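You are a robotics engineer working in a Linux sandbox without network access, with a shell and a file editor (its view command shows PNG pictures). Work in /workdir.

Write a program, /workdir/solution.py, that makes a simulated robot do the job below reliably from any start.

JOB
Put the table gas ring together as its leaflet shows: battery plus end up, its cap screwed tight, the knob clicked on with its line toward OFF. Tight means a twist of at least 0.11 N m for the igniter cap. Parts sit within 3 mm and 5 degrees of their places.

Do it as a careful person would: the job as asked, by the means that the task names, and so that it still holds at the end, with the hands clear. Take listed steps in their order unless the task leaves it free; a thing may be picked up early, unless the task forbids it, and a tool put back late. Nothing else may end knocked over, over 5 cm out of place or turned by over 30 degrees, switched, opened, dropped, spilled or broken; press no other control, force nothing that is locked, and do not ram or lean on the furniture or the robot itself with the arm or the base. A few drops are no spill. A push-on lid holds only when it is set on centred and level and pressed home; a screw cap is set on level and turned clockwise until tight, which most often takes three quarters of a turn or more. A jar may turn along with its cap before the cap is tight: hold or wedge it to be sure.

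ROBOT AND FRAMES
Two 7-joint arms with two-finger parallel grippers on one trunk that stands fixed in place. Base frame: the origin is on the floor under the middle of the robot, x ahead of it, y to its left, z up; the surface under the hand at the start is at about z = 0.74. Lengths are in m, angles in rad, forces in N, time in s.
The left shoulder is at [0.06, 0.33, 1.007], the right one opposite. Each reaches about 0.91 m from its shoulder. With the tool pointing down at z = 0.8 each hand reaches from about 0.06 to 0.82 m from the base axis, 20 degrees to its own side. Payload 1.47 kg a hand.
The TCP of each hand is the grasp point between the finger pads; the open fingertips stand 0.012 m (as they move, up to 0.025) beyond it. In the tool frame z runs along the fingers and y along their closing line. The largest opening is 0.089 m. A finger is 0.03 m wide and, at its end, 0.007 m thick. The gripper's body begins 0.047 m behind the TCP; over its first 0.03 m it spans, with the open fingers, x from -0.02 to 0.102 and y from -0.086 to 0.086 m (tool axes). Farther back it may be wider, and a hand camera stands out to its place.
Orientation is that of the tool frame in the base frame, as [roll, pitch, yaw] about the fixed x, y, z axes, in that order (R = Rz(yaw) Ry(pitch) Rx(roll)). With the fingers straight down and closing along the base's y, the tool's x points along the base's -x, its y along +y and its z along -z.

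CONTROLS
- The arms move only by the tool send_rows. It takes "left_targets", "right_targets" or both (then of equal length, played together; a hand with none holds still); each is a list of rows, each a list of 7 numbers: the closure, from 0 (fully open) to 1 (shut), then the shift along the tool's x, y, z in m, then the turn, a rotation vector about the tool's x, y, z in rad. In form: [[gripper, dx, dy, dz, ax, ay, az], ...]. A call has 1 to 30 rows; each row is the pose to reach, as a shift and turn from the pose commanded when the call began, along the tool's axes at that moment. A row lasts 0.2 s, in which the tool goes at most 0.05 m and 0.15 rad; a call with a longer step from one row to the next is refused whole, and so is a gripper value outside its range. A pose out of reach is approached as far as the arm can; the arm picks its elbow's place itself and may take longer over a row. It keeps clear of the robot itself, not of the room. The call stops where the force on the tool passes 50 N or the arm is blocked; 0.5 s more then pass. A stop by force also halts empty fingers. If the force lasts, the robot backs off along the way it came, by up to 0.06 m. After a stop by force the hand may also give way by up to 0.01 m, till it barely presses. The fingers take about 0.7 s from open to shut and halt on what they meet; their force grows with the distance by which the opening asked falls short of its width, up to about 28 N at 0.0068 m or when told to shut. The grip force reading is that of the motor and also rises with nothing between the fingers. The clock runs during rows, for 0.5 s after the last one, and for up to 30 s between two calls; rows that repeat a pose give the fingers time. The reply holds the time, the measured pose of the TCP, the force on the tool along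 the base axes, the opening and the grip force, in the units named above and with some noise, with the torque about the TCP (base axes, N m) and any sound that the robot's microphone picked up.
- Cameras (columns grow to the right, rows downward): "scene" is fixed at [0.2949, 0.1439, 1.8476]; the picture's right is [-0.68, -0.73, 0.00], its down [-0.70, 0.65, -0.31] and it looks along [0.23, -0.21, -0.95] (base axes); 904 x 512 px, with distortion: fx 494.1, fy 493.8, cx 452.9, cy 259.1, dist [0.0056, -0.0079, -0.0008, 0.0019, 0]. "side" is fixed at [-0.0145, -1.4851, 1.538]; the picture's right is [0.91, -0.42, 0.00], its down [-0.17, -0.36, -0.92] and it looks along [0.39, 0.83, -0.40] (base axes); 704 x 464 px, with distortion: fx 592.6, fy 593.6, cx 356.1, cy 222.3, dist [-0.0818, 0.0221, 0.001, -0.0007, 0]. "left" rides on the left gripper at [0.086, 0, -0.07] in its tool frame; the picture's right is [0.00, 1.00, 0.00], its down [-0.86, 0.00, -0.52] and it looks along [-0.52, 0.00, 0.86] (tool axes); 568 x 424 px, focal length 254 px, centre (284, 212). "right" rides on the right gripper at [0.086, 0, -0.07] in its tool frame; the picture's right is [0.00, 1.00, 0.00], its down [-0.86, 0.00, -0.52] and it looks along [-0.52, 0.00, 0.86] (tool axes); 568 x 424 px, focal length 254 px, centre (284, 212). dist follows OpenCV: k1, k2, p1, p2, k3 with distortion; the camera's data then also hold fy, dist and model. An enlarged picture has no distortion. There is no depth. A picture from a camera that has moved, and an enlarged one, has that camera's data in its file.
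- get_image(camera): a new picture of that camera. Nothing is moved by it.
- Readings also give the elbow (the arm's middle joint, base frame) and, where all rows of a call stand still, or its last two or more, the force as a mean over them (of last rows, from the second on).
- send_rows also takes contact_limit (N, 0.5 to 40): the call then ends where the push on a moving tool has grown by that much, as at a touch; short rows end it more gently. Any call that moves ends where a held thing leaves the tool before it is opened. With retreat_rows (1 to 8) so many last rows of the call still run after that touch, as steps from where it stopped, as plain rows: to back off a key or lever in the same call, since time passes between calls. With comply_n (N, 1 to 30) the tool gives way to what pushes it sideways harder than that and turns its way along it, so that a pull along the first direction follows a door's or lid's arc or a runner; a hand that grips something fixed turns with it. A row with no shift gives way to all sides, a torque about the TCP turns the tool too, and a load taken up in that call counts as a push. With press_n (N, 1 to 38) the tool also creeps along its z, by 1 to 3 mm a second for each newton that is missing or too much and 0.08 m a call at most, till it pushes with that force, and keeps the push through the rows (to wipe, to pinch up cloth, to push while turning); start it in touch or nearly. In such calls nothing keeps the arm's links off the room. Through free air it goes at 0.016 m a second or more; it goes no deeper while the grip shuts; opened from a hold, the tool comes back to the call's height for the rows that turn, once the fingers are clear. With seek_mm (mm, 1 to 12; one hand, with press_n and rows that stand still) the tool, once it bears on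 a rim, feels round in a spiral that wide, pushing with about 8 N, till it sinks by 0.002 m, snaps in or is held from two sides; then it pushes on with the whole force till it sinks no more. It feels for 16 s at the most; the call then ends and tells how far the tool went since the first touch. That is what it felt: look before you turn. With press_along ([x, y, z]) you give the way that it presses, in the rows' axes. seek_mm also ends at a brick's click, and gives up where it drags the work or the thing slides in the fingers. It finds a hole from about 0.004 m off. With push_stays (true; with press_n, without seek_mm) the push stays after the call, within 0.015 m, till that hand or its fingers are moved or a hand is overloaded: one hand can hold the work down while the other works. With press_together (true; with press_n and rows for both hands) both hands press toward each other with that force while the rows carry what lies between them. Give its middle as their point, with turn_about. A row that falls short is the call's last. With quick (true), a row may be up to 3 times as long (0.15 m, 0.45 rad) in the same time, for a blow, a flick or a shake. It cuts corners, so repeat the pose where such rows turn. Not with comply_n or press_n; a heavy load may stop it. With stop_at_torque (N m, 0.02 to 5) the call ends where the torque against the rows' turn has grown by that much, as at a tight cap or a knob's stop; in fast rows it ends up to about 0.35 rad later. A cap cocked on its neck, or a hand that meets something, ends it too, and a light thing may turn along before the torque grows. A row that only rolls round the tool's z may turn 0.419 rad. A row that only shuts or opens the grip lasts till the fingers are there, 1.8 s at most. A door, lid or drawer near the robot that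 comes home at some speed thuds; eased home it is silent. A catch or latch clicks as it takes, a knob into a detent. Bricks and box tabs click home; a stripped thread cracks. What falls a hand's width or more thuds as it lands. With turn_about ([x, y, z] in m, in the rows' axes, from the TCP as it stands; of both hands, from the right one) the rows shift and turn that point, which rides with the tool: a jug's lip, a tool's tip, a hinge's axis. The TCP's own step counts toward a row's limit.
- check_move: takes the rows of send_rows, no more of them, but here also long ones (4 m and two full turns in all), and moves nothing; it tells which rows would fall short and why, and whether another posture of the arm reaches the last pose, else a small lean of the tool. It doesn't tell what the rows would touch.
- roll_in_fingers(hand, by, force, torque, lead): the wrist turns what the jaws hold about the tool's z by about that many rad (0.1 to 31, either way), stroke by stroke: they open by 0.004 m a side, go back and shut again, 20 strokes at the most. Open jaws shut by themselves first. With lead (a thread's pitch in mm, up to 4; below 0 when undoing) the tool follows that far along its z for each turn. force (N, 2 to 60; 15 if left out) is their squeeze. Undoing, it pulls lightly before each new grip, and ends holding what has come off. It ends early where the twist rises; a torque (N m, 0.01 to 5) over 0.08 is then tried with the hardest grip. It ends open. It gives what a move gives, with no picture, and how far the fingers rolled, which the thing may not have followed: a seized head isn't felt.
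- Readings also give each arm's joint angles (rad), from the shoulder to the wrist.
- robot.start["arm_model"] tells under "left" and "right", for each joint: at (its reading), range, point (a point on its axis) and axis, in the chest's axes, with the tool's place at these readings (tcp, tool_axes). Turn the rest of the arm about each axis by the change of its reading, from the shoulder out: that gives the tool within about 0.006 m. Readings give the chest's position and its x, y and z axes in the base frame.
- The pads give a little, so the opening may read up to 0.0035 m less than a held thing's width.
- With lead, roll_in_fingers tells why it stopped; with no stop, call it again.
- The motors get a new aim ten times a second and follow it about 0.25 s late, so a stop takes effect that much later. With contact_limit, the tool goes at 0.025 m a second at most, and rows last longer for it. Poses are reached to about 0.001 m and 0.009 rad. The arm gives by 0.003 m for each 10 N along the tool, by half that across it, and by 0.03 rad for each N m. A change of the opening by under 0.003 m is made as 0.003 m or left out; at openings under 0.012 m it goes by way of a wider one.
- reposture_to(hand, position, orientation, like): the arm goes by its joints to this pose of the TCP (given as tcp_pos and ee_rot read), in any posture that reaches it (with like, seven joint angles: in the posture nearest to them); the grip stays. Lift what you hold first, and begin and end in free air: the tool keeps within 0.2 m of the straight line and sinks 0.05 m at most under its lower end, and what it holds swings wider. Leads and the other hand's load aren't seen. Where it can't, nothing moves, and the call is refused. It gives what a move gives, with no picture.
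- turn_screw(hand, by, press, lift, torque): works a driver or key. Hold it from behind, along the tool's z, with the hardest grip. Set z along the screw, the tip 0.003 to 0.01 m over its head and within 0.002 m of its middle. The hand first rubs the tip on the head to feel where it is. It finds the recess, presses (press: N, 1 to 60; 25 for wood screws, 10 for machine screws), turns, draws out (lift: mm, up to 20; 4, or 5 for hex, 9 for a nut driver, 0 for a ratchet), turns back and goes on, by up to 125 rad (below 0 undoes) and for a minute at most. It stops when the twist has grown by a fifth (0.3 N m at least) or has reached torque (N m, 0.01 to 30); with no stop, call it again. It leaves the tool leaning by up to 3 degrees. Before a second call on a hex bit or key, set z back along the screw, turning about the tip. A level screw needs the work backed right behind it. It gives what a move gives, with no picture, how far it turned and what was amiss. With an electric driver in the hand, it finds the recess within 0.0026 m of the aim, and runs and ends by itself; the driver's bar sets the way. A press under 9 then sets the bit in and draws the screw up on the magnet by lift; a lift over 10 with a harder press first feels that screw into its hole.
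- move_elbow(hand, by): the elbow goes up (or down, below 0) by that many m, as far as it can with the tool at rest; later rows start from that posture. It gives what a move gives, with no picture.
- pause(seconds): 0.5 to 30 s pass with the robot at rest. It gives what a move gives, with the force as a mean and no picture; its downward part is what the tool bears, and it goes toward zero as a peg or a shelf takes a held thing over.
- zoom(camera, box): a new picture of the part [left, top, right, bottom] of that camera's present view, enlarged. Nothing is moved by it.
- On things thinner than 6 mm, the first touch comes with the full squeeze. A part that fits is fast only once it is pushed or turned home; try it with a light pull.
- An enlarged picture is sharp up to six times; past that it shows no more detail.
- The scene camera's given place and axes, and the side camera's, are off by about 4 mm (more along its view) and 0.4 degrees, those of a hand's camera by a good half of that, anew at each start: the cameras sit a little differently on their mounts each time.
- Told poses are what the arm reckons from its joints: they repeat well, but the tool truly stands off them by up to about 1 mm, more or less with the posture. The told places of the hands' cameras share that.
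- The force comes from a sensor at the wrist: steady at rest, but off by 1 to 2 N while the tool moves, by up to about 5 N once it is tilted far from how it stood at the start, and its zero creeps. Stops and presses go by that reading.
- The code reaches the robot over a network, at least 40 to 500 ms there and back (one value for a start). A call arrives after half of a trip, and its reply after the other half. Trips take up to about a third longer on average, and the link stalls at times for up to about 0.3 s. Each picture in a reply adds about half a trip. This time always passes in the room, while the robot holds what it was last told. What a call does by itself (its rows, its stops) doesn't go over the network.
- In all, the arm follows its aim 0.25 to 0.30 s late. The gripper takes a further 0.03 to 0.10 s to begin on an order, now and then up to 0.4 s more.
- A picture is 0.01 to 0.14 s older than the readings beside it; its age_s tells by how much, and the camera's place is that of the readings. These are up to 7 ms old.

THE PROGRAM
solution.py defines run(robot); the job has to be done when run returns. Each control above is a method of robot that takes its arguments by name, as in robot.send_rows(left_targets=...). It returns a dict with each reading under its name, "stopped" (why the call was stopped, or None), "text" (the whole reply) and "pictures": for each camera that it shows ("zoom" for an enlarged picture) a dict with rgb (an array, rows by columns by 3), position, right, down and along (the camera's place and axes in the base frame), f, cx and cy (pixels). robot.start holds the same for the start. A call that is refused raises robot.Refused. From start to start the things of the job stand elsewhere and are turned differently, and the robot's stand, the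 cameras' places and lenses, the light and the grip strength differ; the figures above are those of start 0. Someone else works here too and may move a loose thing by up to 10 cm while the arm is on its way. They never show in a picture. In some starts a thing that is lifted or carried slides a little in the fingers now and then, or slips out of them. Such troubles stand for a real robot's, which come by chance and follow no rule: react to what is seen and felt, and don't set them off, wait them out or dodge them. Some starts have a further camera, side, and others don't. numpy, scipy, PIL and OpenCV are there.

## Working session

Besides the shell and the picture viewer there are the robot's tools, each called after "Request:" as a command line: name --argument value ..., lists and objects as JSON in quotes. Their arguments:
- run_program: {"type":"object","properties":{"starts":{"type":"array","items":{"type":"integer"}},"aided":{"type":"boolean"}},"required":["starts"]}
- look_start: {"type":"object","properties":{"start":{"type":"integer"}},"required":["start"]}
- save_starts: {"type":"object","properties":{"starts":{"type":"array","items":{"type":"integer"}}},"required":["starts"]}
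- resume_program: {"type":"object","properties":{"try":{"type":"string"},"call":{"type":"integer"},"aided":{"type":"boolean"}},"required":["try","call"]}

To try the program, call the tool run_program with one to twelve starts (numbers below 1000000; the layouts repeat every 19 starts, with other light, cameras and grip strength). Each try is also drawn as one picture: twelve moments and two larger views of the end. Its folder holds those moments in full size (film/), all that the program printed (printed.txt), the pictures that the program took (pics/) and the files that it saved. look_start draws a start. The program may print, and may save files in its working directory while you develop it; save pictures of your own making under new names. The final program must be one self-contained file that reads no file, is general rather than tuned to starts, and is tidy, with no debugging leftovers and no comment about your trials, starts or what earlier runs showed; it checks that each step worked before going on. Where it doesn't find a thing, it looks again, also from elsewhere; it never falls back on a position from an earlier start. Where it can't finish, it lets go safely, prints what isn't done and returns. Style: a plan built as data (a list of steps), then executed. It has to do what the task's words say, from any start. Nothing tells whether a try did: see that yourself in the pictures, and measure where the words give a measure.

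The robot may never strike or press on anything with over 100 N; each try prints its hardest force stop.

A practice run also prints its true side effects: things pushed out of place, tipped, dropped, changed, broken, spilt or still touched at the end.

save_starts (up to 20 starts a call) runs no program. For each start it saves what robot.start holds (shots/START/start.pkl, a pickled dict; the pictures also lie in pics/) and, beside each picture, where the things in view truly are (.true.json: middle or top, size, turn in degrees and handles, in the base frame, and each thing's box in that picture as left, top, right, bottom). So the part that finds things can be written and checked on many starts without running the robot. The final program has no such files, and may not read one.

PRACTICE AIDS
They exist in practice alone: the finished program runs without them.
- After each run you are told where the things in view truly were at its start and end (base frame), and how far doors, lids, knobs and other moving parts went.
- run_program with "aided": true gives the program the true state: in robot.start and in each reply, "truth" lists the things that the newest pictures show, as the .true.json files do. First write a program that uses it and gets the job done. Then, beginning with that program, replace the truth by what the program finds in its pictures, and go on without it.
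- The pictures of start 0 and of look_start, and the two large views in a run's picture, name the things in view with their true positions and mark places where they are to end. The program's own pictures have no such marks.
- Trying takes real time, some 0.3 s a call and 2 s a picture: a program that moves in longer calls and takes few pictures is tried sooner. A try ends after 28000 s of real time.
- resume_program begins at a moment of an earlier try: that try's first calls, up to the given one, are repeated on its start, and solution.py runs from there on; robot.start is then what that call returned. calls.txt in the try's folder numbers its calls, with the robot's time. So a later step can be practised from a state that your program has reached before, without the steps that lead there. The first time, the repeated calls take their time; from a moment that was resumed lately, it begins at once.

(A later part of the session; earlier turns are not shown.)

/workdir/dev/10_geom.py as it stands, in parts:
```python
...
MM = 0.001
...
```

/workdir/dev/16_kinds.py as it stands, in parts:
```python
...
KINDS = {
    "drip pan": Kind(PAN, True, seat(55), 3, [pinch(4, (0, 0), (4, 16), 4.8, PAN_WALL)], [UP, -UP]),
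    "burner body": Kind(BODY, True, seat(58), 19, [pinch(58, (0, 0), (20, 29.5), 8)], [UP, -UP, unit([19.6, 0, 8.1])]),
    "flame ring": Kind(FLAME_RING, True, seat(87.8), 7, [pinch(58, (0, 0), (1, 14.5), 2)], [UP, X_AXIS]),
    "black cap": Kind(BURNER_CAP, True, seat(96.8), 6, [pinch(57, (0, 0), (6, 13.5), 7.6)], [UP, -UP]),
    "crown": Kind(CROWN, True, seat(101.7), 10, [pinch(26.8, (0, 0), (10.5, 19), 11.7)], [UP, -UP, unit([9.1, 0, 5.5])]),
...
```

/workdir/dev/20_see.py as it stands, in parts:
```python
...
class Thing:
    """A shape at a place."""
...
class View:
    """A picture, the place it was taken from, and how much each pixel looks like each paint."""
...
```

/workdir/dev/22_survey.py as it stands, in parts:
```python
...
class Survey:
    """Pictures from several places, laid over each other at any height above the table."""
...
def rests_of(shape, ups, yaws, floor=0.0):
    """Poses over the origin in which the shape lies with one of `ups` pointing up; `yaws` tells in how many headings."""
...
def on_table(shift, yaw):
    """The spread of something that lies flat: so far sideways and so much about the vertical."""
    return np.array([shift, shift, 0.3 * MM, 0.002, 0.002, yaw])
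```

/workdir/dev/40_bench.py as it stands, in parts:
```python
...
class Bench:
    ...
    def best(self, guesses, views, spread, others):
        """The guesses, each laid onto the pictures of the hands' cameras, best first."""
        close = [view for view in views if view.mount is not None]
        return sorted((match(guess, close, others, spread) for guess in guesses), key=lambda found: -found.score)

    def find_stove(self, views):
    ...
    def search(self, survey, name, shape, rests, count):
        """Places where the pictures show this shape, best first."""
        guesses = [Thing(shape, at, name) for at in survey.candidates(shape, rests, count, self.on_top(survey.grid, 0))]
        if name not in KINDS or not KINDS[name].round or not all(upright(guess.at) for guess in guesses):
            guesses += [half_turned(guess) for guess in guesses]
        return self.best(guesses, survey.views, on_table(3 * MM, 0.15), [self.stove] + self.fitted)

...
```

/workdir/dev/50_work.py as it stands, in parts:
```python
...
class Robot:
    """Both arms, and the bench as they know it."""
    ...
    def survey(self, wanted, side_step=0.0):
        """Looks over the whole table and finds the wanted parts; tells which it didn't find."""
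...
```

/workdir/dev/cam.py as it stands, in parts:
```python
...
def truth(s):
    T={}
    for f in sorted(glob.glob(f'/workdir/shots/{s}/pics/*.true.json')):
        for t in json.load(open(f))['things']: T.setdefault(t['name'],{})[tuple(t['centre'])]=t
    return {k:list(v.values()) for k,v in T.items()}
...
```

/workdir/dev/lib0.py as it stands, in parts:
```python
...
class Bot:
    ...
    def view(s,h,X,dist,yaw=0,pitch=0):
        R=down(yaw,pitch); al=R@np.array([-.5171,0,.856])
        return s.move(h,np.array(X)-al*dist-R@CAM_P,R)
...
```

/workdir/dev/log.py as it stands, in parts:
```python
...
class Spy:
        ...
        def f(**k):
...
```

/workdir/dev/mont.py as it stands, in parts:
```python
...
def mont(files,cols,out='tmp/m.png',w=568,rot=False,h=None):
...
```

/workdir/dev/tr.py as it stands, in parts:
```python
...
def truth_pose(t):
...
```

```bash
cd /workdir && cat dev/30_chain.py dev/32_hand.py dev/34_room.py
```

```text
# ---------------------------------------------------------------- kinematics

def skews(v):
    result = np.zeros(v.shape + (3,))
    result[..., [2, 0, 1], [1, 2, 0]] = v
    result[..., [1, 2, 0], [2, 0, 1]] = -v
    return result


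class Chain:
    """One arm's kinematics, for many postures at once."""

    # Balls that cover the links of the upright left arm: link, place from the shoulder, radius.
    BALLS = np.array([
        (2, 0.0, 0.0, 0.2, 0.06), (2, 0.053, -0.02, 0.293, 0.06), (3, 0.053, -0.09, 0.293, 0.055),
        (3, 0.0, -0.07, 0.36, 0.055), (3, -0.025, 0.0, 0.42, 0.05), (3, -0.025, 0.0, 0.47, 0.048),
        (4, -0.025, 0.04, 0.52, 0.036), (4, -0.025, 0.068, 0.57, 0.034), (4, -0.025, 0.066, 0.635, 0.044),
        (5, -0.025, 0.03, 0.635, 0.045), (5, -0.025, -0.015, 0.635, 0.047), (5, -0.101, 0.0, 0.625, 0.047),
        (5, -0.101, 0.0, 0.68, 0.045), (5, -0.101, 0.0, 0.73, 0.043)])

    def __init__(self, model, chest):
        self.limits = np.array(model["range"])
        self.pivots = carry(chest, model["point"])
        self.axes = unit(np.array(model["axis"])) @ chest[:3, :3].T
        self.tool = chest @ pose(model["tcp"], Rotation.from_matrix(np.transpose(model["tool_axes"])).as_matrix())
        tool, _, pivots, axes = self.forward(-np.array([model["at"]]))
        self.tool, self.pivots, self.axes = tool[0], pivots[0], axes[0]
        self.shoulder = self.pivots[0]
        self.side = np.sign(self.shoulder[1])
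        self.ball_places = self.BALLS[:, 1:4] * (1, self.side, 1) + self.shoulder

    def forward(self, joints):
        """The tool's pose, the links' motions from upright, and the joints' pivots and axes."""
        cross = skews(self.axes)
        spin = (np.eye(3) + np.sin(joints)[..., None, None] * cross
                + (1 - np.cos(joints))[..., None, None] * (cross @ cross))
        links = np.zeros(joints.shape + (4, 4))
        links[..., :3, :3], links[..., 3, 3] = spin, 1
        links[..., :3, 3] = self.pivots - np.einsum("njab,jb->nja", spin, self.pivots)
        for j in range(1, 7):
            links[:, j] = links[:, j - 1] @ links[:, j]
        pivots = np.einsum("njab,jb->nja", links[..., :3, :3], self.pivots) + links[..., :3, 3]
        return links[:, 6] @ self.tool, links, pivots, np.einsum("njab,jb->nja", links[..., :3, :3], self.axes)

    def balls(self, links):
        own = links[:, self.BALLS[:, 0].astype(int)]
        return np.einsum("njab,jb->nja", own[..., :3, :3], self.ball_places) + own[..., :3, 3]

    def solve(self, joints, targets, rounds, keep_elbow=False):
        """Goes from these postures to the targets by the least joint motion; tells which arrive."""
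        joints = np.array(joints, float)
        for _ in range(rounds):
            tool, _, pivots, axes = self.forward(joints)
            error = np.c_[targets[:, :3, 3] - tool[:, :3, 3],
                          0.3 * turn_vector(targets[:, :3, :3] @ tool[:, :3, :3].transpose(0, 2, 1))]
            lever = np.concatenate([np.cross(axes, tool[:, None, :3, 3] - pivots), 0.3 * axes], axis=2)
            if keep_elbow:
                lever[:, 2] = 0
            weights = np.linalg.solve(lever.transpose(0, 2, 1) @ lever + 2e-5 * np.eye(6), error[..., None])
            step = (lever @ weights)[..., 0]
            joints += step / np.maximum(1, np.abs(step).max(axis=1, keepdims=True) / 0.5)
        return joints, np.linalg.norm(error, axis=1) < 5e-4

    def postures(self, targets, elbow):
        """Elbow-up postures for the targets with the upper arm's twist given; tells which are valid."""
        wrist = targets[:, :3, 3] - 0.24 * targets[:, :3, 2] - self.shoulder
        bearing = np.arctan2(wrist[:, 1], wrist[:, 0]) * self.axes[0, 2]
        joints = np.tile([0, 0.1, 0, 1.9, 0, 1.1, 0.0], (len(targets), 1))
        joints[:, 0], joints[:, 2] = bearing - elbow * 0.9, elbow
        rest = self.forward(joints)[0][:, :3, :3].transpose(0, 2, 1) @ targets[:, :3, :3]
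        joints[:, 6] = np.arctan2(rest[:, 1, 0] - rest[:, 0, 1], rest[:, 0, 0] + rest[:, 1, 1]) * self.axes[6, 2]
        joints, arrived = self.solve(joints, targets, 16, keep_elbow=True)
        joints = wrap(joints)
        return joints, arrived & (self.slack(joints) > 0)

    def slack(self, joints):
        """How far the nearest joint is from its limit, or the elbow from being stretched."""
        room = np.minimum(joints - self.limits[:, 0], self.limits[:, 1] - joints).min(axis=1)
        return np.minimum(room, joints[:, 3] - 0.4)


# ---------------------------------------------------------------- one arm and its gripper

class Trouble(Exception):
    """Something didn't come out as it should."""


class Hand:
    def __init__(self, robot, side, readings):
        self.robot, self.side, self.readings = robot, side, readings
        self.chain = Chain(readings["arm_model"][side], pose(readings["chest position"], np.transpose(readings["chest axes"])))
        self.aim, self.closure, self.held, self.parked = self.measured(), 1 - self.gap / WIDEST, None, False
        self.first_view = View(readings["pictures"][side], None, CAMERA, self.gap)
        self.mount, self.tone = mount_of(self.first_view), self.first_view.tone

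    def reading(self, name):
        return np.array(self.readings[f"{self.side}_{name}"])

    @property
    def joints(self):
        return self.reading("joint angles")

    @property
    def gap(self):
        return float(self.reading("finger_gap"))

    def measured(self):
        return pose(self.reading("tcp_pos"), Rotation.from_euler("xyz", self.reading("ee_rot")).as_matrix())

    def call(self, control, target=None, **arguments):
        """Runs a control that should end at `target`; tells why it stopped early, if it did."""
        reply = getattr(self.robot, control)(**arguments)
        self.readings.update(reply)
        self.aim = self.measured() if reply["stopped"] or target is None else target
        self.parked = False
        return reply["stopped"]

    def glide(self, target, pace=0.015, rest=0, **options):
        """Moves the tool along a straight line, by `pace` a row, and stays there for `rest` rows."""
        step = inverse(self.aim) @ target
        twist = np.r_[step[:3, 3], turn_vector(step[:3, :3])]
        count = int(np.clip(np.ceil(max(np.linalg.norm(twist[:3]) / pace, np.linalg.norm(twist[3:]) / 0.08)), 1, 30 - rest))
        rows = [[float(self.closure), *(twist * min(k / count, 1)).tolist()] for k in range(1, count + rest + 1)]
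        return self.call("send_rows", target, **{f"{self.side}_targets": rows}, **options)

    def rise(self, height, **options):
        return self.glide(shifted(self.aim, UP * height), **options)

    def open_to(self, gap):
        self.closure = float(np.clip(1 - gap / WIDEST, 0, 1))
        return self.glide(self.aim)

    def swing(self, target, joints):
        """Goes by the joints to a pose, in the posture given."""
        return self.call("reposture_to", target, hand=self.side, position=target[:3, 3].tolist(), like=joints.tolist(),
                         orientation=Rotation.from_matrix(target[:3, :3]).as_euler("xyz").tolist())

    def look(self, points=None):
        """A new picture: the whole view, or an enlarged one that frames these points."""
        if points is None:
            return View(self.robot.get_image(camera=self.side)["pictures"][self.side], self.tone, self.mount, self.gap)
        lens, local = self.first_view, carry(inverse(self.aim @ self.mount), points)
        pixels = np.clip(lens.f * local[:, :2] / np.maximum(local[:, 2:], 0.01) + lens.centre, 0, lens.size)
        low, high = pixels.min(axis=0), pixels.max(axis=0)
        half = lens.size / 2 * np.clip(((high - low + 50) / lens.size).max(), 1 / 5, 0.95)
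        middle = np.clip((low + high) / 2, half, lens.size - half)
        reply = self.robot.zoom(camera=self.side, box=np.r_[middle - half, middle + half].tolist())
        return View(reply["pictures"]["zoom"], self.tone, self.mount, self.gap)


# ---------------------------------------------------------------- keeping clear of things

@lru_cache(maxsize=256)
def skin(shape, spacing):
    """Points all over the shape and along its edges, about `spacing` apart."""
    ends = shape.points[shape.edges[shape.crease]]
    counts = np.ceil(np.linalg.norm(ends[:, 1] - ends[:, 0], axis=1) / spacing).astype(int)
    along = np.concatenate([np.linspace(a, b, n + 1) for (a, b), n in zip(ends, counts)])
    points = np.vstack([along, shape.scatter(int(shape.area.sum() / spacing ** 2))[0]])
    return points[np.unique(np.round(points / (0.4 * spacing)), axis=0, return_index=True)[1]]


def gripper_skin(gap):
    return skin(gripper(round(gap, 3)), 0.011)


def carry_all(poses, points):
    return points @ poses[:, :3, :3].transpose(0, 2, 1) + poses[:, None, :3, 3]


class Relief:
    """How high the table and all that stands on it reach, with several margins to the side."""
    GRID = Grid(2 * MM)
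    TIGHT, NEAR, WIDE, ARM = 2, 4, 9, 28

    def __init__(self, clutter, things, wall):
        heights = clutter.copy()
        for thing in things:
            points = carry(thing.at, skin(thing.shape, 2 * MM))
            np.maximum.at(heights, self.GRID.index(points), (points[:, 2] - TABLE_Z).astype(np.float32))
        self.wall, self.maps = wall, {}
        for cells in (self.TIGHT, self.NEAR, self.WIDE, self.ARM):
            form = cv2.MORPH_RECT if cells == self.ARM else cv2.MORPH_ELLIPSE
            self.maps[cells] = TABLE_Z + cv2.dilate(heights, cv2.getStructuringElement(form, (2 * cells + 1,) * 2))

    def headroom(self, points, margin):
        """How far the lowest of each set of points stays above what is under it."""
        return (points[..., 2] - self.maps[margin][self.GRID.index(points)]).min(axis=-1)


def arm_balls(chain, joints):
    """Centres and radii of balls that cover an arm and its gripper, and the tool's poses."""
    tools, links, _, _ = chain.forward(joints)
    on_tool = np.array([(0, 0, -0.08, 0.07), (0.08, 0, -0.09, 0.035), (0, 0, -0.015, 0.05)])
    return (np.concatenate([chain.balls(links), carry_all(tools, on_tool[:, :3])], axis=1),
            np.r_[chain.BALLS[:, 4], on_tool[:, 3]], tools)


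def arm_room(chain, joints, relief, other):
    """For each posture: how far the links stay from the wall, from what is on the table and from the other arm."""
    centres, radii, _ = arm_balls(chain, joints)
    links = len(chain.BALLS)
    others, other_radii = other
    return np.min([relief.wall - (centres[..., 1] + radii).max(axis=1),
                   relief.headroom(centres[:, :links] - np.outer(radii[:links], UP), Relief.ARM) + 0.015,
                   (np.linalg.norm(centres[:, :, None] - others, axis=3) - radii[:, None] - other_radii).min(axis=(1, 2)) - 0.01],
                  axis=0)


def stances(chain, targets, rises, relief, other):
    """The best posture over each target, `rises` above it, from which the arm can go down to it; and its cost."""
    elbows = np.repeat([[0], [-0.5], [0.5], [-1.0], [1.0]], len(targets), axis=1).ravel()
    low = np.tile(targets, (5, 1, 1))
    high = low.copy()
    high[:, 2, 3] += np.tile(rises, 5)
    below, valid = chain.postures(low, elbows)
    above, arrived = chain.solve(below, high, 5, keep_elbow=True)
    slack = np.minimum(chain.slack(below), chain.slack(above))
    bend = np.minimum(abs(below[:, 5]), abs(above[:, 5]))
    room = np.minimum(arm_room(chain, below, relief, other), arm_room(chain, above, relief, other))
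    cost = 0.2 * abs(elbows) + ramp(slack, 0.45, 0.1) + ramp(bend, 0.7, 0.3) + 1.5 * ramp(room, 0.07, 0.02)
    cost = np.where(valid & arrived & (slack > 0.1) & (bend > 0.3) & (room > 0.02), cost, np.inf).reshape(5, -1)
    return above.reshape(5, -1, 7)[cost.argmin(axis=0), np.arange(len(targets))], cost.min(axis=0)


def ways(chain, start, end):
    """Lists of postures that lead from start to end: low and straight ones first, then roundabout ones."""
    ends = np.array([start, end])
    tools = chain.forward(ends)[0]
    for level in np.arange(tools[:, 2, 3].min(), max(tools[:, 2, 3].max(), 1.15) + 0.03, 0.015):
        raised = tools.copy()
        raised[:, 2, 3] = np.maximum(tools[:, 2, 3], level)
        lifted, arrived = chain.solve(ends, raised, 8, keep_elbow=True)
        lifted[~arrived] = ends[~arrived]
        for pieces in (1, 2, 4):
            vias = np.linspace(*lifted, pieces + 1)
            straight = chain.forward(vias)[0]
            straight[:, :3, 3] = np.linspace(*straight[[0, -1], :3, 3], pieces + 1)
            vias, arrived = chain.solve(vias, straight, 8, keep_elbow=True)
            swung = chain.forward((vias[1:] + vias[:-1]) / 2)[0][:, 2, 3] - (straight[1:, 2, 3] + straight[:-1, 2, 3]) / 2
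            if arrived.all() and abs(swung).max() < 0.025:
                yield [start, *vias, end]
    for detour, size in zip(SCATTER, np.linspace(0.1, 0.7, 120)):
        yield [start, lifted[0], lifted.mean(axis=0) + np.r_[detour, 0] * size, lifted[1], end]


def route(chain, start, target, joints, load, relief, other):
    """Poses and postures by which the arm gets to a target with its load of points, or None."""
    def free(a, b):
        postures = np.linspace(a, b, int(abs(b - a).max() / 0.03) + 3)
        tools = chain.forward(postures)[0]
        points = carry_all(tools, load)
        headroom = relief.headroom(points, Relief.NEAR) - 6 * MM
        room = np.minimum(arm_room(chain, postures, relief, other), relief.wall - points[..., 1].max(axis=1)) - 0.015
        sag = min(tools[0, 2, 3], tools[-1, 2, 3]) - tools[:, 2, 3].min()
        return sag < 0.04 and all(gap.min() > min(0, gap[0] - MM if a is first else 0, gap[-1] - MM if b is joints else 0)
                                  for gap in (headroom, room))

    for way in ways(chain, start, joints):
        first, *vias = [a for a, b in zip(way, way[1:]) if abs(a - b).max() > 0.01] or [start]
        way = [first, *vias, joints]
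        if chain.slack(np.array(way[1:])).min() > 0.03 and all(map(free, way, way[1:])):
            return [(chain.forward(via[None])[0][0], via) for via in vias] + [(target, joints)]
    return None


# ---------------------------------------------------------------- choosing grips

Grip = namedtuple("Grip", "tool width cost")
SPINS = np.array([pose(axes=turn(UP * a)) for a in np.radians(np.arange(0, 360, 15))])


def level_spin(at):
    """The same pose of a round part, spun about its own axis till its y lies level."""
    if abs(at[2, 2]) > 0.995:
        return at
    return at @ pose(axes=turn(UP * np.arctan2(at[2, 1], at[2, 0])))


def variants(kind, at):
    """All the poses in which the part looks the same."""
    return level_spin(at) @ SPINS if kind.round else at[None]


def grips(kind, ups, seated):
    """Tool poses in the part's frame that hold it well and keep the pads off the ground whichever of `ups` is up."""
    sideways, depth = (a.ravel() * MM for a in np.meshgrid(np.arange(-12, 12.1, 1.0), np.arange(1, 30, 0.25)))
    result = []
    for spot in kind.pinches:
        centre = spot.points.mean(axis=0)
        floors = [(UP, spot.floor)] * seated + [(up, (kind.shape.points @ up).min() + 2 * MM) for up in ups]
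        tip = fingertip(spot.width)
        corners = np.array([(x * PAD_HALF, y * (spot.width / 2 + 7 * MM), tip) for x in (-1, 1) for y in (-1, 1)])
        for pitch in np.radians(np.arange(-180, 180, 15)):
            lean = spot.frame @ pose((centre[0], 0, centre[1]), turn(Y_AXIS * (pitch + np.pi)))
            shifts = np.c_[-sideways, np.zeros_like(depth), depth - tip]
            covered = (spot.points - centre) @ turn(Y_AXIS * (pitch + np.pi))[::2, ::2]
            inside = np.minimum(PAD_HALF - abs(covered[:, 0] + sideways[:, None]), depth[:, None] - covered[:, 1])
            merit = ramp(inside, 0, 4 * MM).mean(axis=1) - 8 * abs(sideways) - 3 * depth
            reach = carry(lean, shifts[:, None] + corners)
            for up, floor in floors:
                merit[(reach @ up).min(axis=1) < floor] = -1
            if merit.max() > 0.1:
                tool = lean @ pose(shifts[merit.argmax()])
                result += [Grip(tool @ SPINS[flip], spot.width, spot.cost + 2 * (1 - merit.max())) for flip in (0, 12)]
    return result


def tilt_cost(tools):
    """What it costs to have the fingers point other than straight down; their closing line has to be about level."""
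    tilt = np.arccos(np.clip(-tools[:, 2, 2], -1, 1))
    return np.where((tilt < 1.1) & (abs(tools[:, 2, 1]) < 0.3), tilt + tilt ** 2, np.inf)


def fit_cost(tools, gap, relief):
    """What it costs for the gripper to stand at these poses with this opening; infinite where it doesn't fit."""
    points = carry_all(tools, gripper_skin(gap))
    tight, near, wide = (relief.headroom(points, margin) < 0.7 * MM for margin in (Relief.TIGHT, Relief.NEAR, Relief.WIDE))
    return np.where(tight | (points[..., 1].max(axis=1) > relief.wall - 0.015), np.inf, 0.8 * near + 0.3 * wide)
```

```bash
cd /workdir && cat dev/40_bench.py dev/50_work.py dev/t1.py dev/log.py dev/dv.py dev/fake.py dev/tr.py dev/cam.py dev/build.py dev/mont.py; ls runs shots
```

```text
# ---------------------------------------------------------------- what is on the table

GOOD = 0.33  # the least share of a thing's edges that the pictures have to show


def half_turned(thing):
    """The thing turned end for end about the vertical."""
    about = pose(thing.middle)
    return thing.moved(about @ SPINS[12] @ inverse(about) @ thing.at)


def upright(at):
    return abs(at[2, 2]) > 0.995


def overlap(a, b):
    """Whether two things stand in one another's place."""
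    points, others = (carry(thing.at, skin(thing.shape, 4 * MM)) for thing in (a, b))
    return np.mean(cKDTree(others).query(points, distance_upper_bound=4 * MM)[0] < 1) > 0.15


class Bench:
    """The gas ring, the parts that are in it, the loose things round it and the room that they leave."""

    def __init__(self, views):
        survey = Survey(views, [], 6 * MM)
        self.front, self.back, self.wall = survey.table_edges()
        self.stove, self.loose, self.fitted = None, [], []
        self.find_stove(views)
        self.map_clutter(views)

    @property
    def things(self):
        return [self.stove] + self.fitted + self.loose

    def others(self, thing):
        return [other for other in self.things if other is not thing]

    def relief(self, without=None, plus=()):
        return Relief(self.clutter, self.others(without) + list(plus), self.wall)

    def on_top(self, grid, margin):
        return ((grid.x > self.front + margin) & (grid.x < self.back - margin))[:, None] & (grid.y < self.wall - margin)

    def best(self, guesses, views, spread, others):
        """The guesses, each laid onto the pictures of the hands' cameras, best first."""
        close = [view for view in views if view.mount is not None]
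        return sorted((match(guess, close, others, spread) for guess in guesses), key=lambda found: -found.score)

    def find_stove(self, views):
        survey = Survey(views, [], 6 * MM)
        guesses = [Thing(STOVE, at, "gas ring") for at in
                   survey.candidates(STOVE, rests_of(STOVE, [UP], [48]), 4, self.on_top(survey.grid, 0.05))]
        found = self.best(guesses + [half_turned(guess) for guess in guesses], views, on_table(6 * MM, 0.06), [])
        if not found or found[0].score < GOOD:
            raise Trouble("the gas ring is not in sight")
        stove = self.best([found[0].thing], views, on_table(2 * MM, 0.01), [])[0].thing
        self.fitted = [part.moved(stove.at @ inverse(self.stove.at) @ part.at) for part in self.fitted]
        self.stove = stove

    def map_clutter(self, views):
        for view in views:
            if view.mount is None:
                found = match(self.stove, [view], self.fitted, [5 * MM] * 3 + [0.007] * 3, view.eye)
                view.eye = self.stove.at @ inverse(found.thing.at) @ view.eye
        survey = Survey(views, self.things, 4 * MM)
        heights = survey.clutter() * self.on_top(survey.grid, 0.015)
        self.clutter = cv2.resize(heights, Relief.GRID.shape[::-1], interpolation=cv2.INTER_NEAREST)
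        self.clutter[np.ix_(Relief.GRID.x < 0.15, abs(Relief.GRID.y) < 0.42)] = 0.28  # the robot's own trunk

    def search(self, survey, name, shape, rests, count):
        """Places where the pictures show this shape, best first."""
        guesses = [Thing(shape, at, name) for at in survey.candidates(shape, rests, count, self.on_top(survey.grid, 0))]
        if name not in KINDS or not KINDS[name].round or not all(upright(guess.at) for guess in guesses):
            guesses += [half_turned(guess) for guess in guesses]
        return self.best(guesses, survey.views, on_table(3 * MM, 0.15), [self.stove] + self.fitted)

    def take_stock(self, views, wanted):
        """Finds the gas ring, the holders and the wanted parts anew in these pictures."""
        self.find_stove(views)
        survey = Survey([view for view in views if view.mount is not None], [self.stove] + self.fitted, 3 * MM)
        self.loose, found = [], []
        for name, shape, yaws in (("block", BLOCK, 36), ("cell stand", CELL_STAND, 12)):
            holders = self.search(survey, name, shape, rests_of(shape, [UP], [yaws]), 3)
            self.loose += [holder.thing for holder in holders[:1] if holder.score > 0.6 * GOOD]
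        for name in sorted(set(wanted) - {"pot support"}):
            kind = KINDS[name]
            yaws = 1 if kind.round and abs(kind.ups[0][2]) == 1 else 12
            found += self.search(survey, name, kind.shape, rests_of(kind.shape, kind.ups[:1], [yaws]), 4)
        for block in [thing for thing in self.loose if thing.name == "block"]:
            guesses = [Thing(SUPPORT, block.at @ slot @ pose(axes=turn(-0.045 * Y_AXIS)), "pot support") for slot in SLOTS]
            found += self.best(guesses, views, [2 * MM, 2 * MM, 0.5 * MM, 0.02, 0.02, 0.04], [self.stove, block])
        missing = list(wanted)
        for thing, score, _ in sorted(found, key=lambda entry: -entry.score):
            if thing.name in missing and score > GOOD and not any(overlap(thing, other) for other in self.loose
                                                                  if other.name in KINDS):
                missing.remove(thing.name)
                self.loose.append(thing)
        self.map_clutter(views)
        return missing


# ---------------------------------------------------------------- moving about and looking

def pointing_down(yaw, pitch):
    """Tool axes with the fingers down; at yaw 0 the camera is on the robot's side, and pitch leans them away from it."""
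    return turn(UP * yaw) @ np.diag([-1.0, 1, -1]) @ turn(-Y_AXIS * pitch)


class Robot:
    """Both arms, and the bench as they know it."""

    def __init__(self, robot):
        readings = dict(robot.start)
        self.robot, self.hands = robot, [Hand(robot, side, readings) for side in ("left", "right")]
        overview = View(robot.start["pictures"]["scene"])
        self.scene_tone = overview.tone
        self.bench = Bench([hand.first_view for hand in self.hands] + [overview])
        self.rests = {hand: self.resting_place(hand) for hand in self.hands}

    def partner(self, hand):
        return self.hands[hand is self.hands[0]]

    def partner_balls(self, hand, resting=False):
        other = self.partner(hand)
        centres, radii, _ = arm_balls(other.chain, (self.rests[other][1] if resting else other.joints)[None])
        return centres[0], radii

    def resting_place(self, hand):
        """A pose and posture out of the other arm's way."""
        places = [(0.3, hand.chain.side * y, 1.13) for y in (0.45, 0.35, 0.28, 0.22, 0.16)]
        targets = np.array([pose(place, pointing_down(yaw, 0)) for place in places for yaw in (1.2, 2.2, 4.2)])
        joints, cost = stances(hand.chain, targets, np.zeros(len(targets)), self.bench.relief(), self.partner_balls(hand))
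        best = np.argmin(cost - 8 * abs(targets[:, 1, 3]))
        return targets[best], joints[best]

    def go(self, hand, target, joints):
        load = gripper_skin(hand.gap)
        if hand.held:
            load = np.vstack([load, carry(hand.held.at, skin(hand.held.shape, 8 * MM))])
        way = route(hand.chain, hand.joints, target, joints, load, self.bench.relief(), self.partner_balls(hand))
        if way is None:
            raise Trouble(f"the {hand.side} hand has no free way")
        for at, posture in way:
            stopped = hand.swing(at, posture)
            if stopped:
                raise Trouble(f"the {hand.side} hand was stopped: {stopped}")

    def park(self, hand):
        if not hand.parked:
            self.go(hand, *self.rests[hand])
            hand.parked = True

    def vantage(self, hand, point, distances, dislike):
        """The best pose and posture from which the hand's camera sees the point; `dislike` rates the lines of sight."""
        relief, other = self.bench.relief(), self.partner_balls(hand)
        sight = CAMERA[:3, :3] @ unit([0, -0.18, 1])
        targets = np.array([pose(point - axes @ (sight * distance + CAMERA[:3, 3]), axes) for distance in distances
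                            for axes in (pointing_down(yaw, pitch) for yaw in np.arange(0, 6.2, 0.35)
                                         for pitch in (-0.25, 0, 0.3, 0.6))])
        rays = targets[:, :3, :3] @ sight
        eyes = carry_all(targets, CAMERA[None, :3, 3])
        in_sight = relief.headroom(point + (eyes - point) * np.linspace(0.2, 1, 40)[:, None], Relief.TIGHT) > 0
        roomy = relief.headroom(carry_all(targets, gripper_skin(hand.gap)), Relief.WIDE) > 0.03
        cost = np.where(in_sight & roomy, dislike(rays), np.inf)
        likely = np.argsort(cost)[:100]
        joints, stance_cost = stances(hand.chain, targets[likely], np.zeros(len(likely)), relief, other)
        cost = cost[likely] + stance_cost + 0.25 * abs(joints - hand.joints).max(axis=1)
        return (targets[likely[cost.argmin()]], joints[cost.argmin()]) if cost.min() < np.inf else None

    def survey(self, wanted, side_step=0.0):
        """Looks over the whole table and finds the wanted parts; tells which it didn't find."""
        bench, views = self.bench, []
        rounds = [[(0.17, 0.16), (0.42, 0.18), (0.42, 0.45), (0.17, 0.42)], [(0.17, 0.68), (0.45, 0.7), (0.42, 0.92), (0.17, 0.92)]]
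        for hand, spots in zip(self.hands, rounds):
            self.park(self.partner(hand))
            hand.open_to(WIDEST)
            for ahead, aside in spots:
                point = np.array([bench.front + ahead + side_step, bench.wall - aside - side_step, TABLE_Z])
                place = self.vantage(hand, point, (0.4,), lambda rays: 3 * (1 + rays[:, 2]))
                if place:
                    self.go(hand, *place)
                    views.append(hand.look())
        views.append(View(self.robot.get_image(camera="scene")["pictures"]["scene"], self.scene_tone))
        return bench.take_stock(views, wanted)
def run(robot):
    spy=Spy(robot); R=Robot(spy); t=time.time()
    miss=R.survey(list(KINDS)+['pot support']*3)
    pickle.dump(dict(pics=spy.pics,start=robot.start),open('survey.pkl','wb'))
    print('missing',miss,'t',STATE['t'],round(time.time()-t))


# ======== dev logging
import pickle,time,traceback
np.set_printoptions(precision=3,suppress=True,linewidth=200)
LOG=open('log.txt','a'); STATE={'n':0,'t':0}
def say(*a): print(f"[{STATE['t']:.0f}]",*a,file=LOG,flush=True)
def tw(a,b): t=twist_between(a,b); return np.r_[t[:3]*1000,np.degrees(t[3:])].round(1)
class Spy:
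    def __init__(s,r): s.r=r; s.start=r.start; s.Refused=r.Refused; s.pics=[]
    def __getattr__(s,name):
        def f(**k):
            try: r=getattr(s.r,name)(**k)
            except s.r.Refused as e: say('REFUSED',name,e); raise
            STATE['n']+=1; STATE['t']=r.get('time',STATE['t'])
            h=k.get('hand') or ('left' if 'left_targets' in k else 'right' if 'right_targets' in k else None)
            if h:
                o={a:b for a,b in k.items() if a not in('hand','position','orientation','like') and 'targets' not in a}
                snd=[l for l in r['text'].split('\n') if 'sound' in l.lower() or 'heard' in l.lower() or 'note' in l.lower()]
                say(f"  #{STATE['n']} {name[:4]} {h[0]}",np.round(np.array(r[h+'_tcp_pos'])*1000,1),'F',np.round(r[h+'_wrist_force'],1),'g',round(r[h+'_finger_gap']*1000,1),o or '',(r['stopped'] or '')[:150],*snd)
                if name in('roll_in_fingers',) or 'seek_mm' in k: say('     TEXT',[l for l in r['text'].split('\n') if not l.startswith(('left_','right_','chest'))])
            else: s.pics.append((STATE['n'],list(r['pictures'].values())[0]))
            return r
        return f
# dev-only: load the final-style modules plus helpers
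import sys,glob,pickle,time,os; sys.path.insert(0,'/workdir/dev')
for _f in sorted(glob.glob('/workdir/dev/[0-9][0-9]_*.py')): exec(compile(open(_f).read(),_f,'exec'))
exec(open('/workdir/dev/tr.py').read())
from mont import mont
np.set_printoptions(precision=3,suppress=True,linewidth=170)
def rgb_of(v,gain=1.4): return (255*(np.clip(np.exp(v.light)-10,0,255)/255)**(1/gain)).astype(np.uint8)
def draw(v,thing,others=[],im=None):
    im=rgb_of(v) if im is None else im; t=v.trace(thing,others,2*MM)
    if t is None: return im
    ok=(t.strength*np.exp(-.5*(t.places/1.2)**2)).max(1)
    for u,w,o in zip(v.project(t.points)[0],t.weight,ok): cv2.circle(im,tuple(int(round(x*8)) for x in u),8 if w>.5 else 4,(0,255,0) if o>.35 else (255,0,255),-1,cv2.LINE_AA,3)
    return im
def paintpic(v):
    col={BLACK:(0,0,0),STEEL:(150,150,150),BRASS:(255,220,0),BLUE:(0,0,255),RED:(255,0,0),WOOD:(140,80,30),TABLE:(120,220,160)}
    w=np.stack([v.paints[k] for k in col],-1); return ((w@np.array(list(col.values()))+.05*np.array([255,0,255]))/(w.sum(-1,keepdims=True)+.05)).astype(np.uint8)
def tw(a,b): t=twist_between(a,b); return np.r_[t[:3]*1000,np.degrees(t[3:])].round(2)
# dev-only stand-in for the robot: kinematics only, start pictures
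class Fake:
    class Refused(Exception): pass
    def __init__(s,n):
        s.start=pickle.load(open(f'/workdir/shots/{n}/start.pkl','rb')); s.n=0; s.t=0; s.q={h:np.array(s.start[h+'_joint angles']) for h in('left','right')}
    def reposture_to(s,hand,position,orientation,like):
        s.n+=1; s.t+=abs(s.q[hand]-like).max()/.55+1; s.q[hand]=np.array(like); return {'stopped':None,hand+'_tcp_pos':position,hand+'_ee_rot':orientation,hand+'_joint angles':like}
    def send_rows(s,**k):
        h='left' if 'left_targets' in k else 'right'; return {'stopped':None,h+'_finger_gap':.089*(1-k[h+'_targets'][-1][0])}
    def get_image(s,camera): return {'pictures':{camera:s.start['pictures'][camera]}}
# dev-only: truth entries -> poses of my shapes
def truth_pose(t):
    n=t['name']; c=np.array(t['centre']); yaw=np.radians(t.get('yaw',0)); Rz=lambda a:turn(UP*a)
    up={'drip pan':PAN,'burner body':BODY,'brass flame ring':FLAME_RING,'black burner cap':BURNER_CAP,'small brass crown':CROWN,'wind shield ring':SHIELD,'battery':BATTERY}
    z=t['foot_top_z'][0] if 'foot_top_z' in t else .74
    if n in up: return up[n],pose([c[0],c[1],z])
    if n=='gas knob': return KNOB,pose([c[0],c[1],z],Rz(yaw+np.pi/2))
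    if n=='table gas ring': return STOVE,pose([c[0]-.011,c[1]+.03,.74])
    if n=='wooden cell stand': return CELL_STAND,pose([c[0],c[1],.74],Rz(yaw+np.pi/2))
    if n=='wooden drying block': return BLOCK,pose([c[0],c[1],.74],Rz(yaw+np.pi/2))
    if n=='igniter cap':
        R=Rz(yaw-np.pi/2)@turn(Y_AXIS*np.pi/2); return IGNITER_CAP,pose(c-R@[0,0,.0203],R)
    if n=='pot support':
        R=Rz(yaw)@turn(-Y_AXIS*np.radians(t['tilt'])); return SUPPORT,pose(c-R@SUPPORT.middle,R)
    return None,None
import numpy as np,cv2,pickle,json,glob
def project(c,X):
    X=np.asarray(X,float); d=X-np.array(c['position'])
    z=d@np.array(c['along']); x=d@np.array(c['right'])/z; y=d@np.array(c['down'])/z
    if c.get('dist') is not None:
        k1,k2,p1,p2,k3=c['dist']; r2=x*x+y*y; k=1+k1*r2+k2*r2**2+k3*r2**3
        x,y=x*k+2*p1*x*y+p2*(r2+2*x*x),y*k+p1*(r2+2*y*y)+2*p2*x*y
    return np.stack([c['f']*x+c['cx'],c.get('fy',c['f'])*y+c['cy']],-1)
def rect(c,x0,x1,y0,y1,res,z=.74):
    xs=np.arange(x1,x0,-res); ys=np.arange(y1,y0,-res)
    X=np.stack([*np.meshgrid(xs,ys,indexing='ij'),np.full((len(xs),len(ys)),z)],-1)
    uv=project(c,X).astype(np.float32)-.5
    return cv2.remap(np.ascontiguousarray(c['rgb']),uv[...,0],uv[...,1],cv2.INTER_LINEAR)
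def truth(s):
    T={}
    for f in sorted(glob.glob(f'/workdir/shots/{s}/pics/*.true.json')):
        for t in json.load(open(f))['things']: T.setdefault(t['name'],{})[tuple(t['centre'])]=t
    return {k:list(v.values()) for k,v in T.items()}
def stove(s):
    T=truth(s)
    if 'table gas ring' in T: return np.array(T['table gas ring'][0]['centre'])
    return {2:np.array([.591,.01,.784]),7:np.array([.591,.01,.784]),11:np.array([.641,.11,.784])}[s]
import sys,glob
fs=sorted(glob.glob('/workdir/dev/[0-9][0-9]_*.py'))+['/workdir/dev/'+a+'.py' for a in sys.argv[1:]]
open('/workdir/solution.py','w').write(''.join(open(f).read() for f in fs))
import sys,glob
from PIL import Image,ImageDraw
def mont(files,cols,out='tmp/m.png',w=568,rot=False,h=None):
    ims=[Image.open(f).convert('RGB') if isinstance(f,str) else Image.fromarray(f) for f in files]
    h=h or int(w*ims[0].height/ims[0].width)
    M=Image.new('RGB',(w*cols,h*((len(ims)+cols-1)//cols)))
    for i,(im,f) in enumerate(zip(ims,files)):
        s=min(w/im.width,h/im.height); im=im.resize((int(im.width*s),int(im.height*s)),Image.LANCZOS)
        if rot: im=im.rotate(180)
        if isinstance(f,str): ImageDraw.Draw(im).text((2,2),f.split('/')[-1],fill=(255,255,0))
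        M.paste(im,((i%cols)*w,(i//cols)*h))
    M.save(out)
if __name__=='__main__':
    a=sys.argv[1:]; rot='-r' in a; a=[x for x in a if x!='-r']
    mont(a[2:],int(a[0]),w=int(a[1]),rot=rot)
runs:
002_start0
003_start0
004_start0
005_start5
006_start5
007_start8
008_start0
008_start11
008_start13
008_start16
008_start2
008_start4

shots:
0
1
10
11
12
13
14
15
16
17
18
2
3
4
5
6
7
8
9
```

View /workdir/start0/pics/000_scene.png

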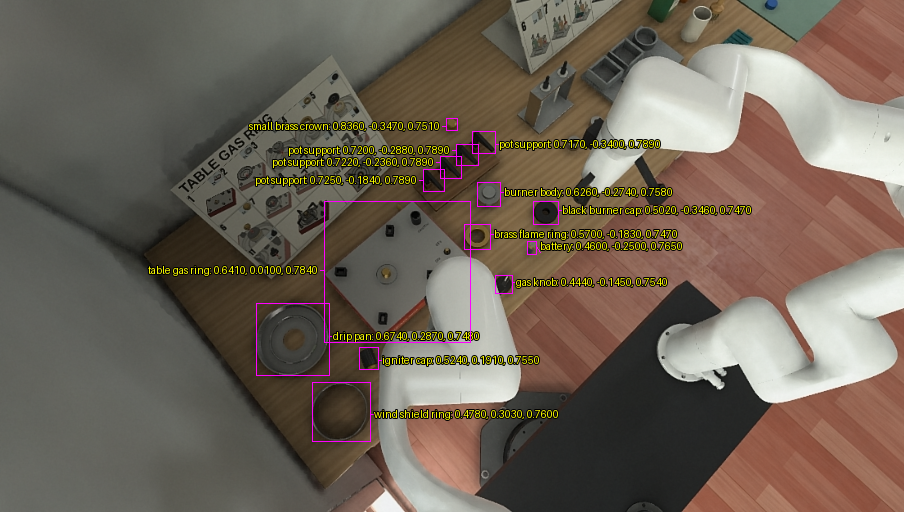

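```bash
cd /workdir && ls runs/008_start0 runs/008_start0/pics && python3 - <<'E'
exec(open('dev/dv.py').read())
d=pickle.load(open('runs/008_start0/survey.pkl','rb'))
mont([p['rgb'] for n,p in d['pics']],3,w=568)
E
```

```text
runs/008_start0:
calls.txt
film
film.png
log.txt
pics
printed.txt
solution.py
survey.pkl

runs/008_start0/pics:
000_left.json
000_left.png
000_right.json
000_right.png
000_scene.json
000_scene.png
000_side.json
000_side.png
006_left.json
006_left.png
014_left.json
014_left.png
016_left.json
016_left.png
018_left.json
018_left.png
027_right.json
027_right.png
029_right.json
029_right.png
032_right.json
032_right.png
034_right.json
034_right.png
035_scene.json
035_scene.png
```

View /workdir/tmp/m.png

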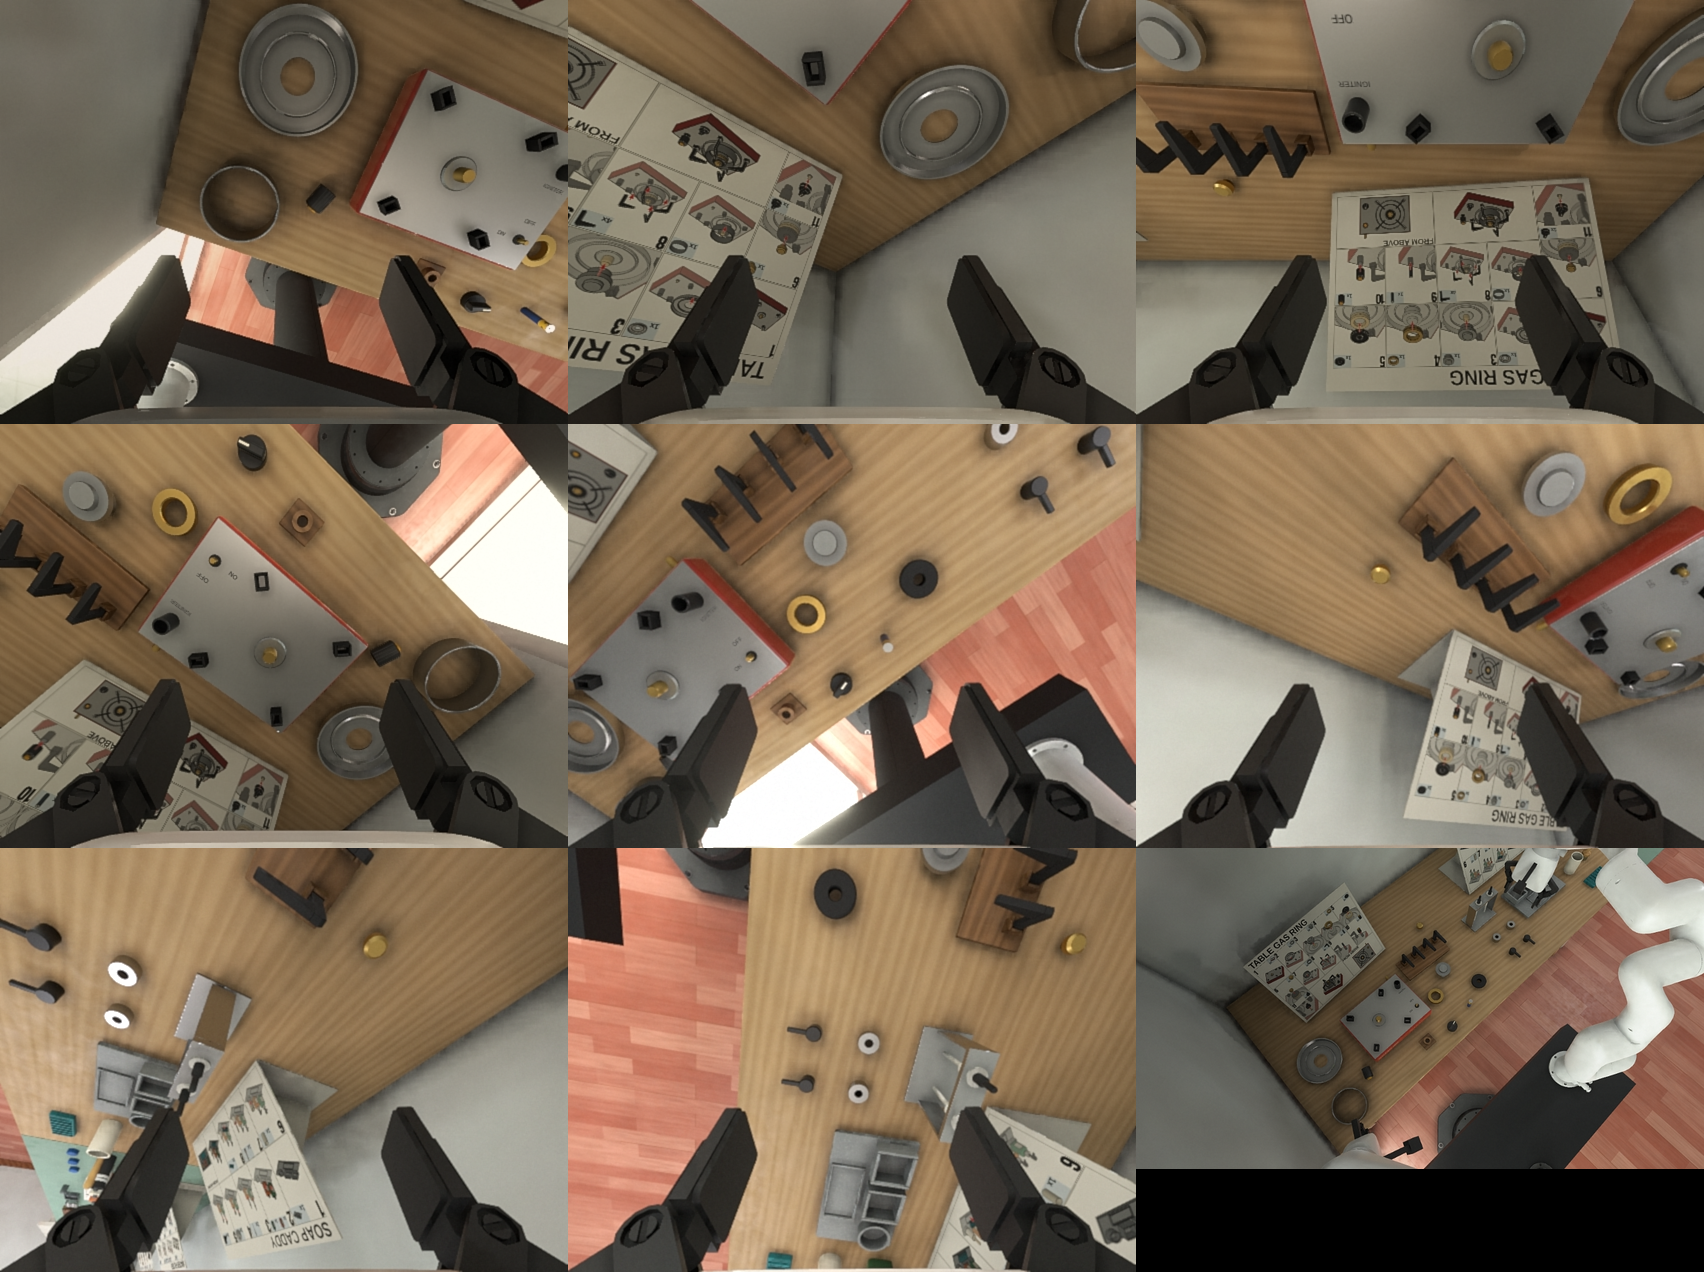

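```bash
cd /workdir && cat > dev/sv.py <<'E'
# dev-only: load a saved survey
exec(open('/workdir/dev/dv.py').read())
from cam import truth,stove
NAME={'drip pan':'drip pan','burner body':'burner body','brass flame ring':'flame ring','black burner cap':'black cap','small brass crown':'crown','wind shield ring':'wind shield','pot support':'pot support','battery':'battery','igniter cap':'igniter cap','gas knob':'knob','wooden cell stand':'cell stand','wooden drying block':'block','table gas ring':'gas ring'}
def truths(s):
    out=[]
    for n,l in truth(s%19).items():
        if n in NAME:
            for t in l:
                sh,at=truth_pose(t); out.append(Thing(sh,at,NAME[n]))
    return out
def load(path):
    d=pickle.load(open(path,'rb'))
    class S: start=d['start']
    R=Robot(S)
    views=[]
    for i,(n,p) in enumerate(d['pics'][:-1]):
        h=R.hands[i>=4]; views.append(View(p,h.tone,h.mount,.0888))
    views.append(View(d['pics'][-1][1],R.scene_tone))
    return R,views
E
cat > tmp/a.py <<'E'
exec(open('dev/sv.py').read())
for s in (0,11,16):
    R,views=load(f'runs/008_start{s}/survey.pkl'); T=truths(s); B=R.bench
    B.find_stove(views)
    survey = Survey([view for view in views if view.mount is not None], [B.stove], 3 * MM)
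    for name in sorted(set(KINDS)-{'pot support'}):
        kind=KINDS[name]; yaws = 1 if kind.round and abs(kind.ups[0][2]) == 1 else 12
        t=[x for x in T if x.name==name]
        t0=time.time(); f=B.search(survey,name,kind.shape,rests_of(kind.shape,kind.ups[:1],[yaws]),4)
        print(s,name,round(time.time()-t0,1),[(round(m.score,2),int(m.seen),int(np.linalg.norm(m.thing.middle-t[0].middle)*1000) if t else None) for m in f[:5]], round(B.best(t,views,on_table(2*MM,.05),[B.stove])[0].score,2) if t else '')
E
python3 tmp/a.py
```

```text
0 battery 0.5 [(0.58, 82, 0), (0.08, 178, 152), (0.08, 203, 374), (0.08, 178, 142)] 0.58
0 black cap 0.4 [(0.15, 647, 268), (0.15, 509, 296), (0.14, 766, 264), (0.12, 787, 252)] 0.71
0 burner body 0.5 [(0.62, 586, 0), (0.21, 604, 509), (0.15, 185, 307), (0.1, 193, 282)] 0.62
0 crown 0.3 [(0.63, 196, 1), (0.21, 192, 331), (0.21, 209, 307), (0.09, 136, 281)] 0.64
0 drip pan 0.9 [(0.65, 1032, 0), (0.18, 780, 345), (0.1, 484, 863), (0.03, 616, 345)] 0.65
0 flame ring 0.4 [(0.79, 498, 0), (0.1, 536, 46), (0.09, 488, 46), (0.08, 586, 46)] 0.79
0 igniter cap 0.9 [(0.18, 253, 377), (0.18, 413, 530), (0.18, 276, 375), (0.17, 282, 376), (0.17, 286, 374)] 0.65
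0 knob 0.7 [(0.7, 204, 0), (0.69, 209, 1), (0.62, 204, 0), (0.61, 199, 0), (0.56, 208, 1)] 0.7
0 wind shield 0.7 [(0.55, 596, 1), (0.15, 1220, 605), (0.13, 1400, 659), (0.12, 1113, 582)] 0.55
11 battery 0.4 [(0.57, 161, 1), (0.11, 109, 593), (0.09, 111, 627), (0.07, 111, 602)] 0.56
11 black cap 0.5 [(0.18, 635, 265), (0.16, 703, 148), (0.15, 653, 235), (0.14, 678, 163)] 0.66
11 burner body 0.5 [(0.51, 378, 1), (0.14, 329, 664), (0.12, 238, 581), (0.12, 351, 652)] 0.5
11 crown 0.3 [(0.65, 185, 1), (0.24, 125, 258), (0.24, 125, 268), (0.22, 126, 242)] 0.66
11 drip pan 1.0 [(0.21, 859, 304), (0.18, 887, 274), (0.16, 813, 281), (0.11, 786, 267)] 0.59
11 flame ring 0.4 [(0.76, 346, 1), (0.1, 455, 245), (0.1, 323, 46), (0.09, 445, 280)] 0.76
11 igniter cap 0.7 [(0.26, 185, 636), (0.24, 174, 638), (0.22, 177, 641), (0.2, 179, 646), (0.2, 166, 641)] 0.72
11 knob 0.7 [(0.51, 238, 1), (0.51, 242, 1), (0.5, 239, 0), (0.5, 252, 0), (0.49, 253, 1)] 0.61
11 wind shield 0.5 [(0.51, 742, 1), (0.12, 501, 501), (0.12, 488, 505), (0.09, 558, 463)] 0.5
16 battery 0.5 [(0.5, 231, 0), (0.14, 88, 657), (0.11, 98, 679), (0.06, 162, 76)] 0.52
16 black cap 0.4 [(0.62, 395, 0), (0.26, 638, 82), (0.16, 704, 234), (0.12, 369, 563)] 0.61
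16 burner body 0.5 [(0.57, 367, 1), (0.12, 428, 539), (0.1, 422, 542), (0.09, 236, 608)] 0.57
16 crown 0.3 [(0.75, 137, 0), (0.26, 132, 242), (0.24, 112, 209), (0.21, 127, 231)] 0.75
16 drip pan 1.0 [(0.15, 1141, 240), (0.15, 1186, 219), (0.13, 1130, 241), (0.11, 1121, 216)] 0.53
16 flame ring 0.3 [(0.76, 314, 1), (0.11, 300, 47), (0.11, 287, 43), (0.11, 359, 48)] 0.77
16 igniter cap 0.9 [(0.63, 413, 1), (0.63, 413, 1), (0.62, 416, 1), (0.45, 393, 4), (0.45, 394, 4)] 0.62
16 knob 0.7 [(0.65, 188, 1), (0.65, 185, 1), (0.63, 188, 1), (0.61, 191, 1), (0.46, 419, 134)] 0.66
16 wind shield 0.6 [(0.47, 797, 2), (0.09, 900, 472), (0.08, 825, 485), (0.08, 808, 494)] 0.47
```

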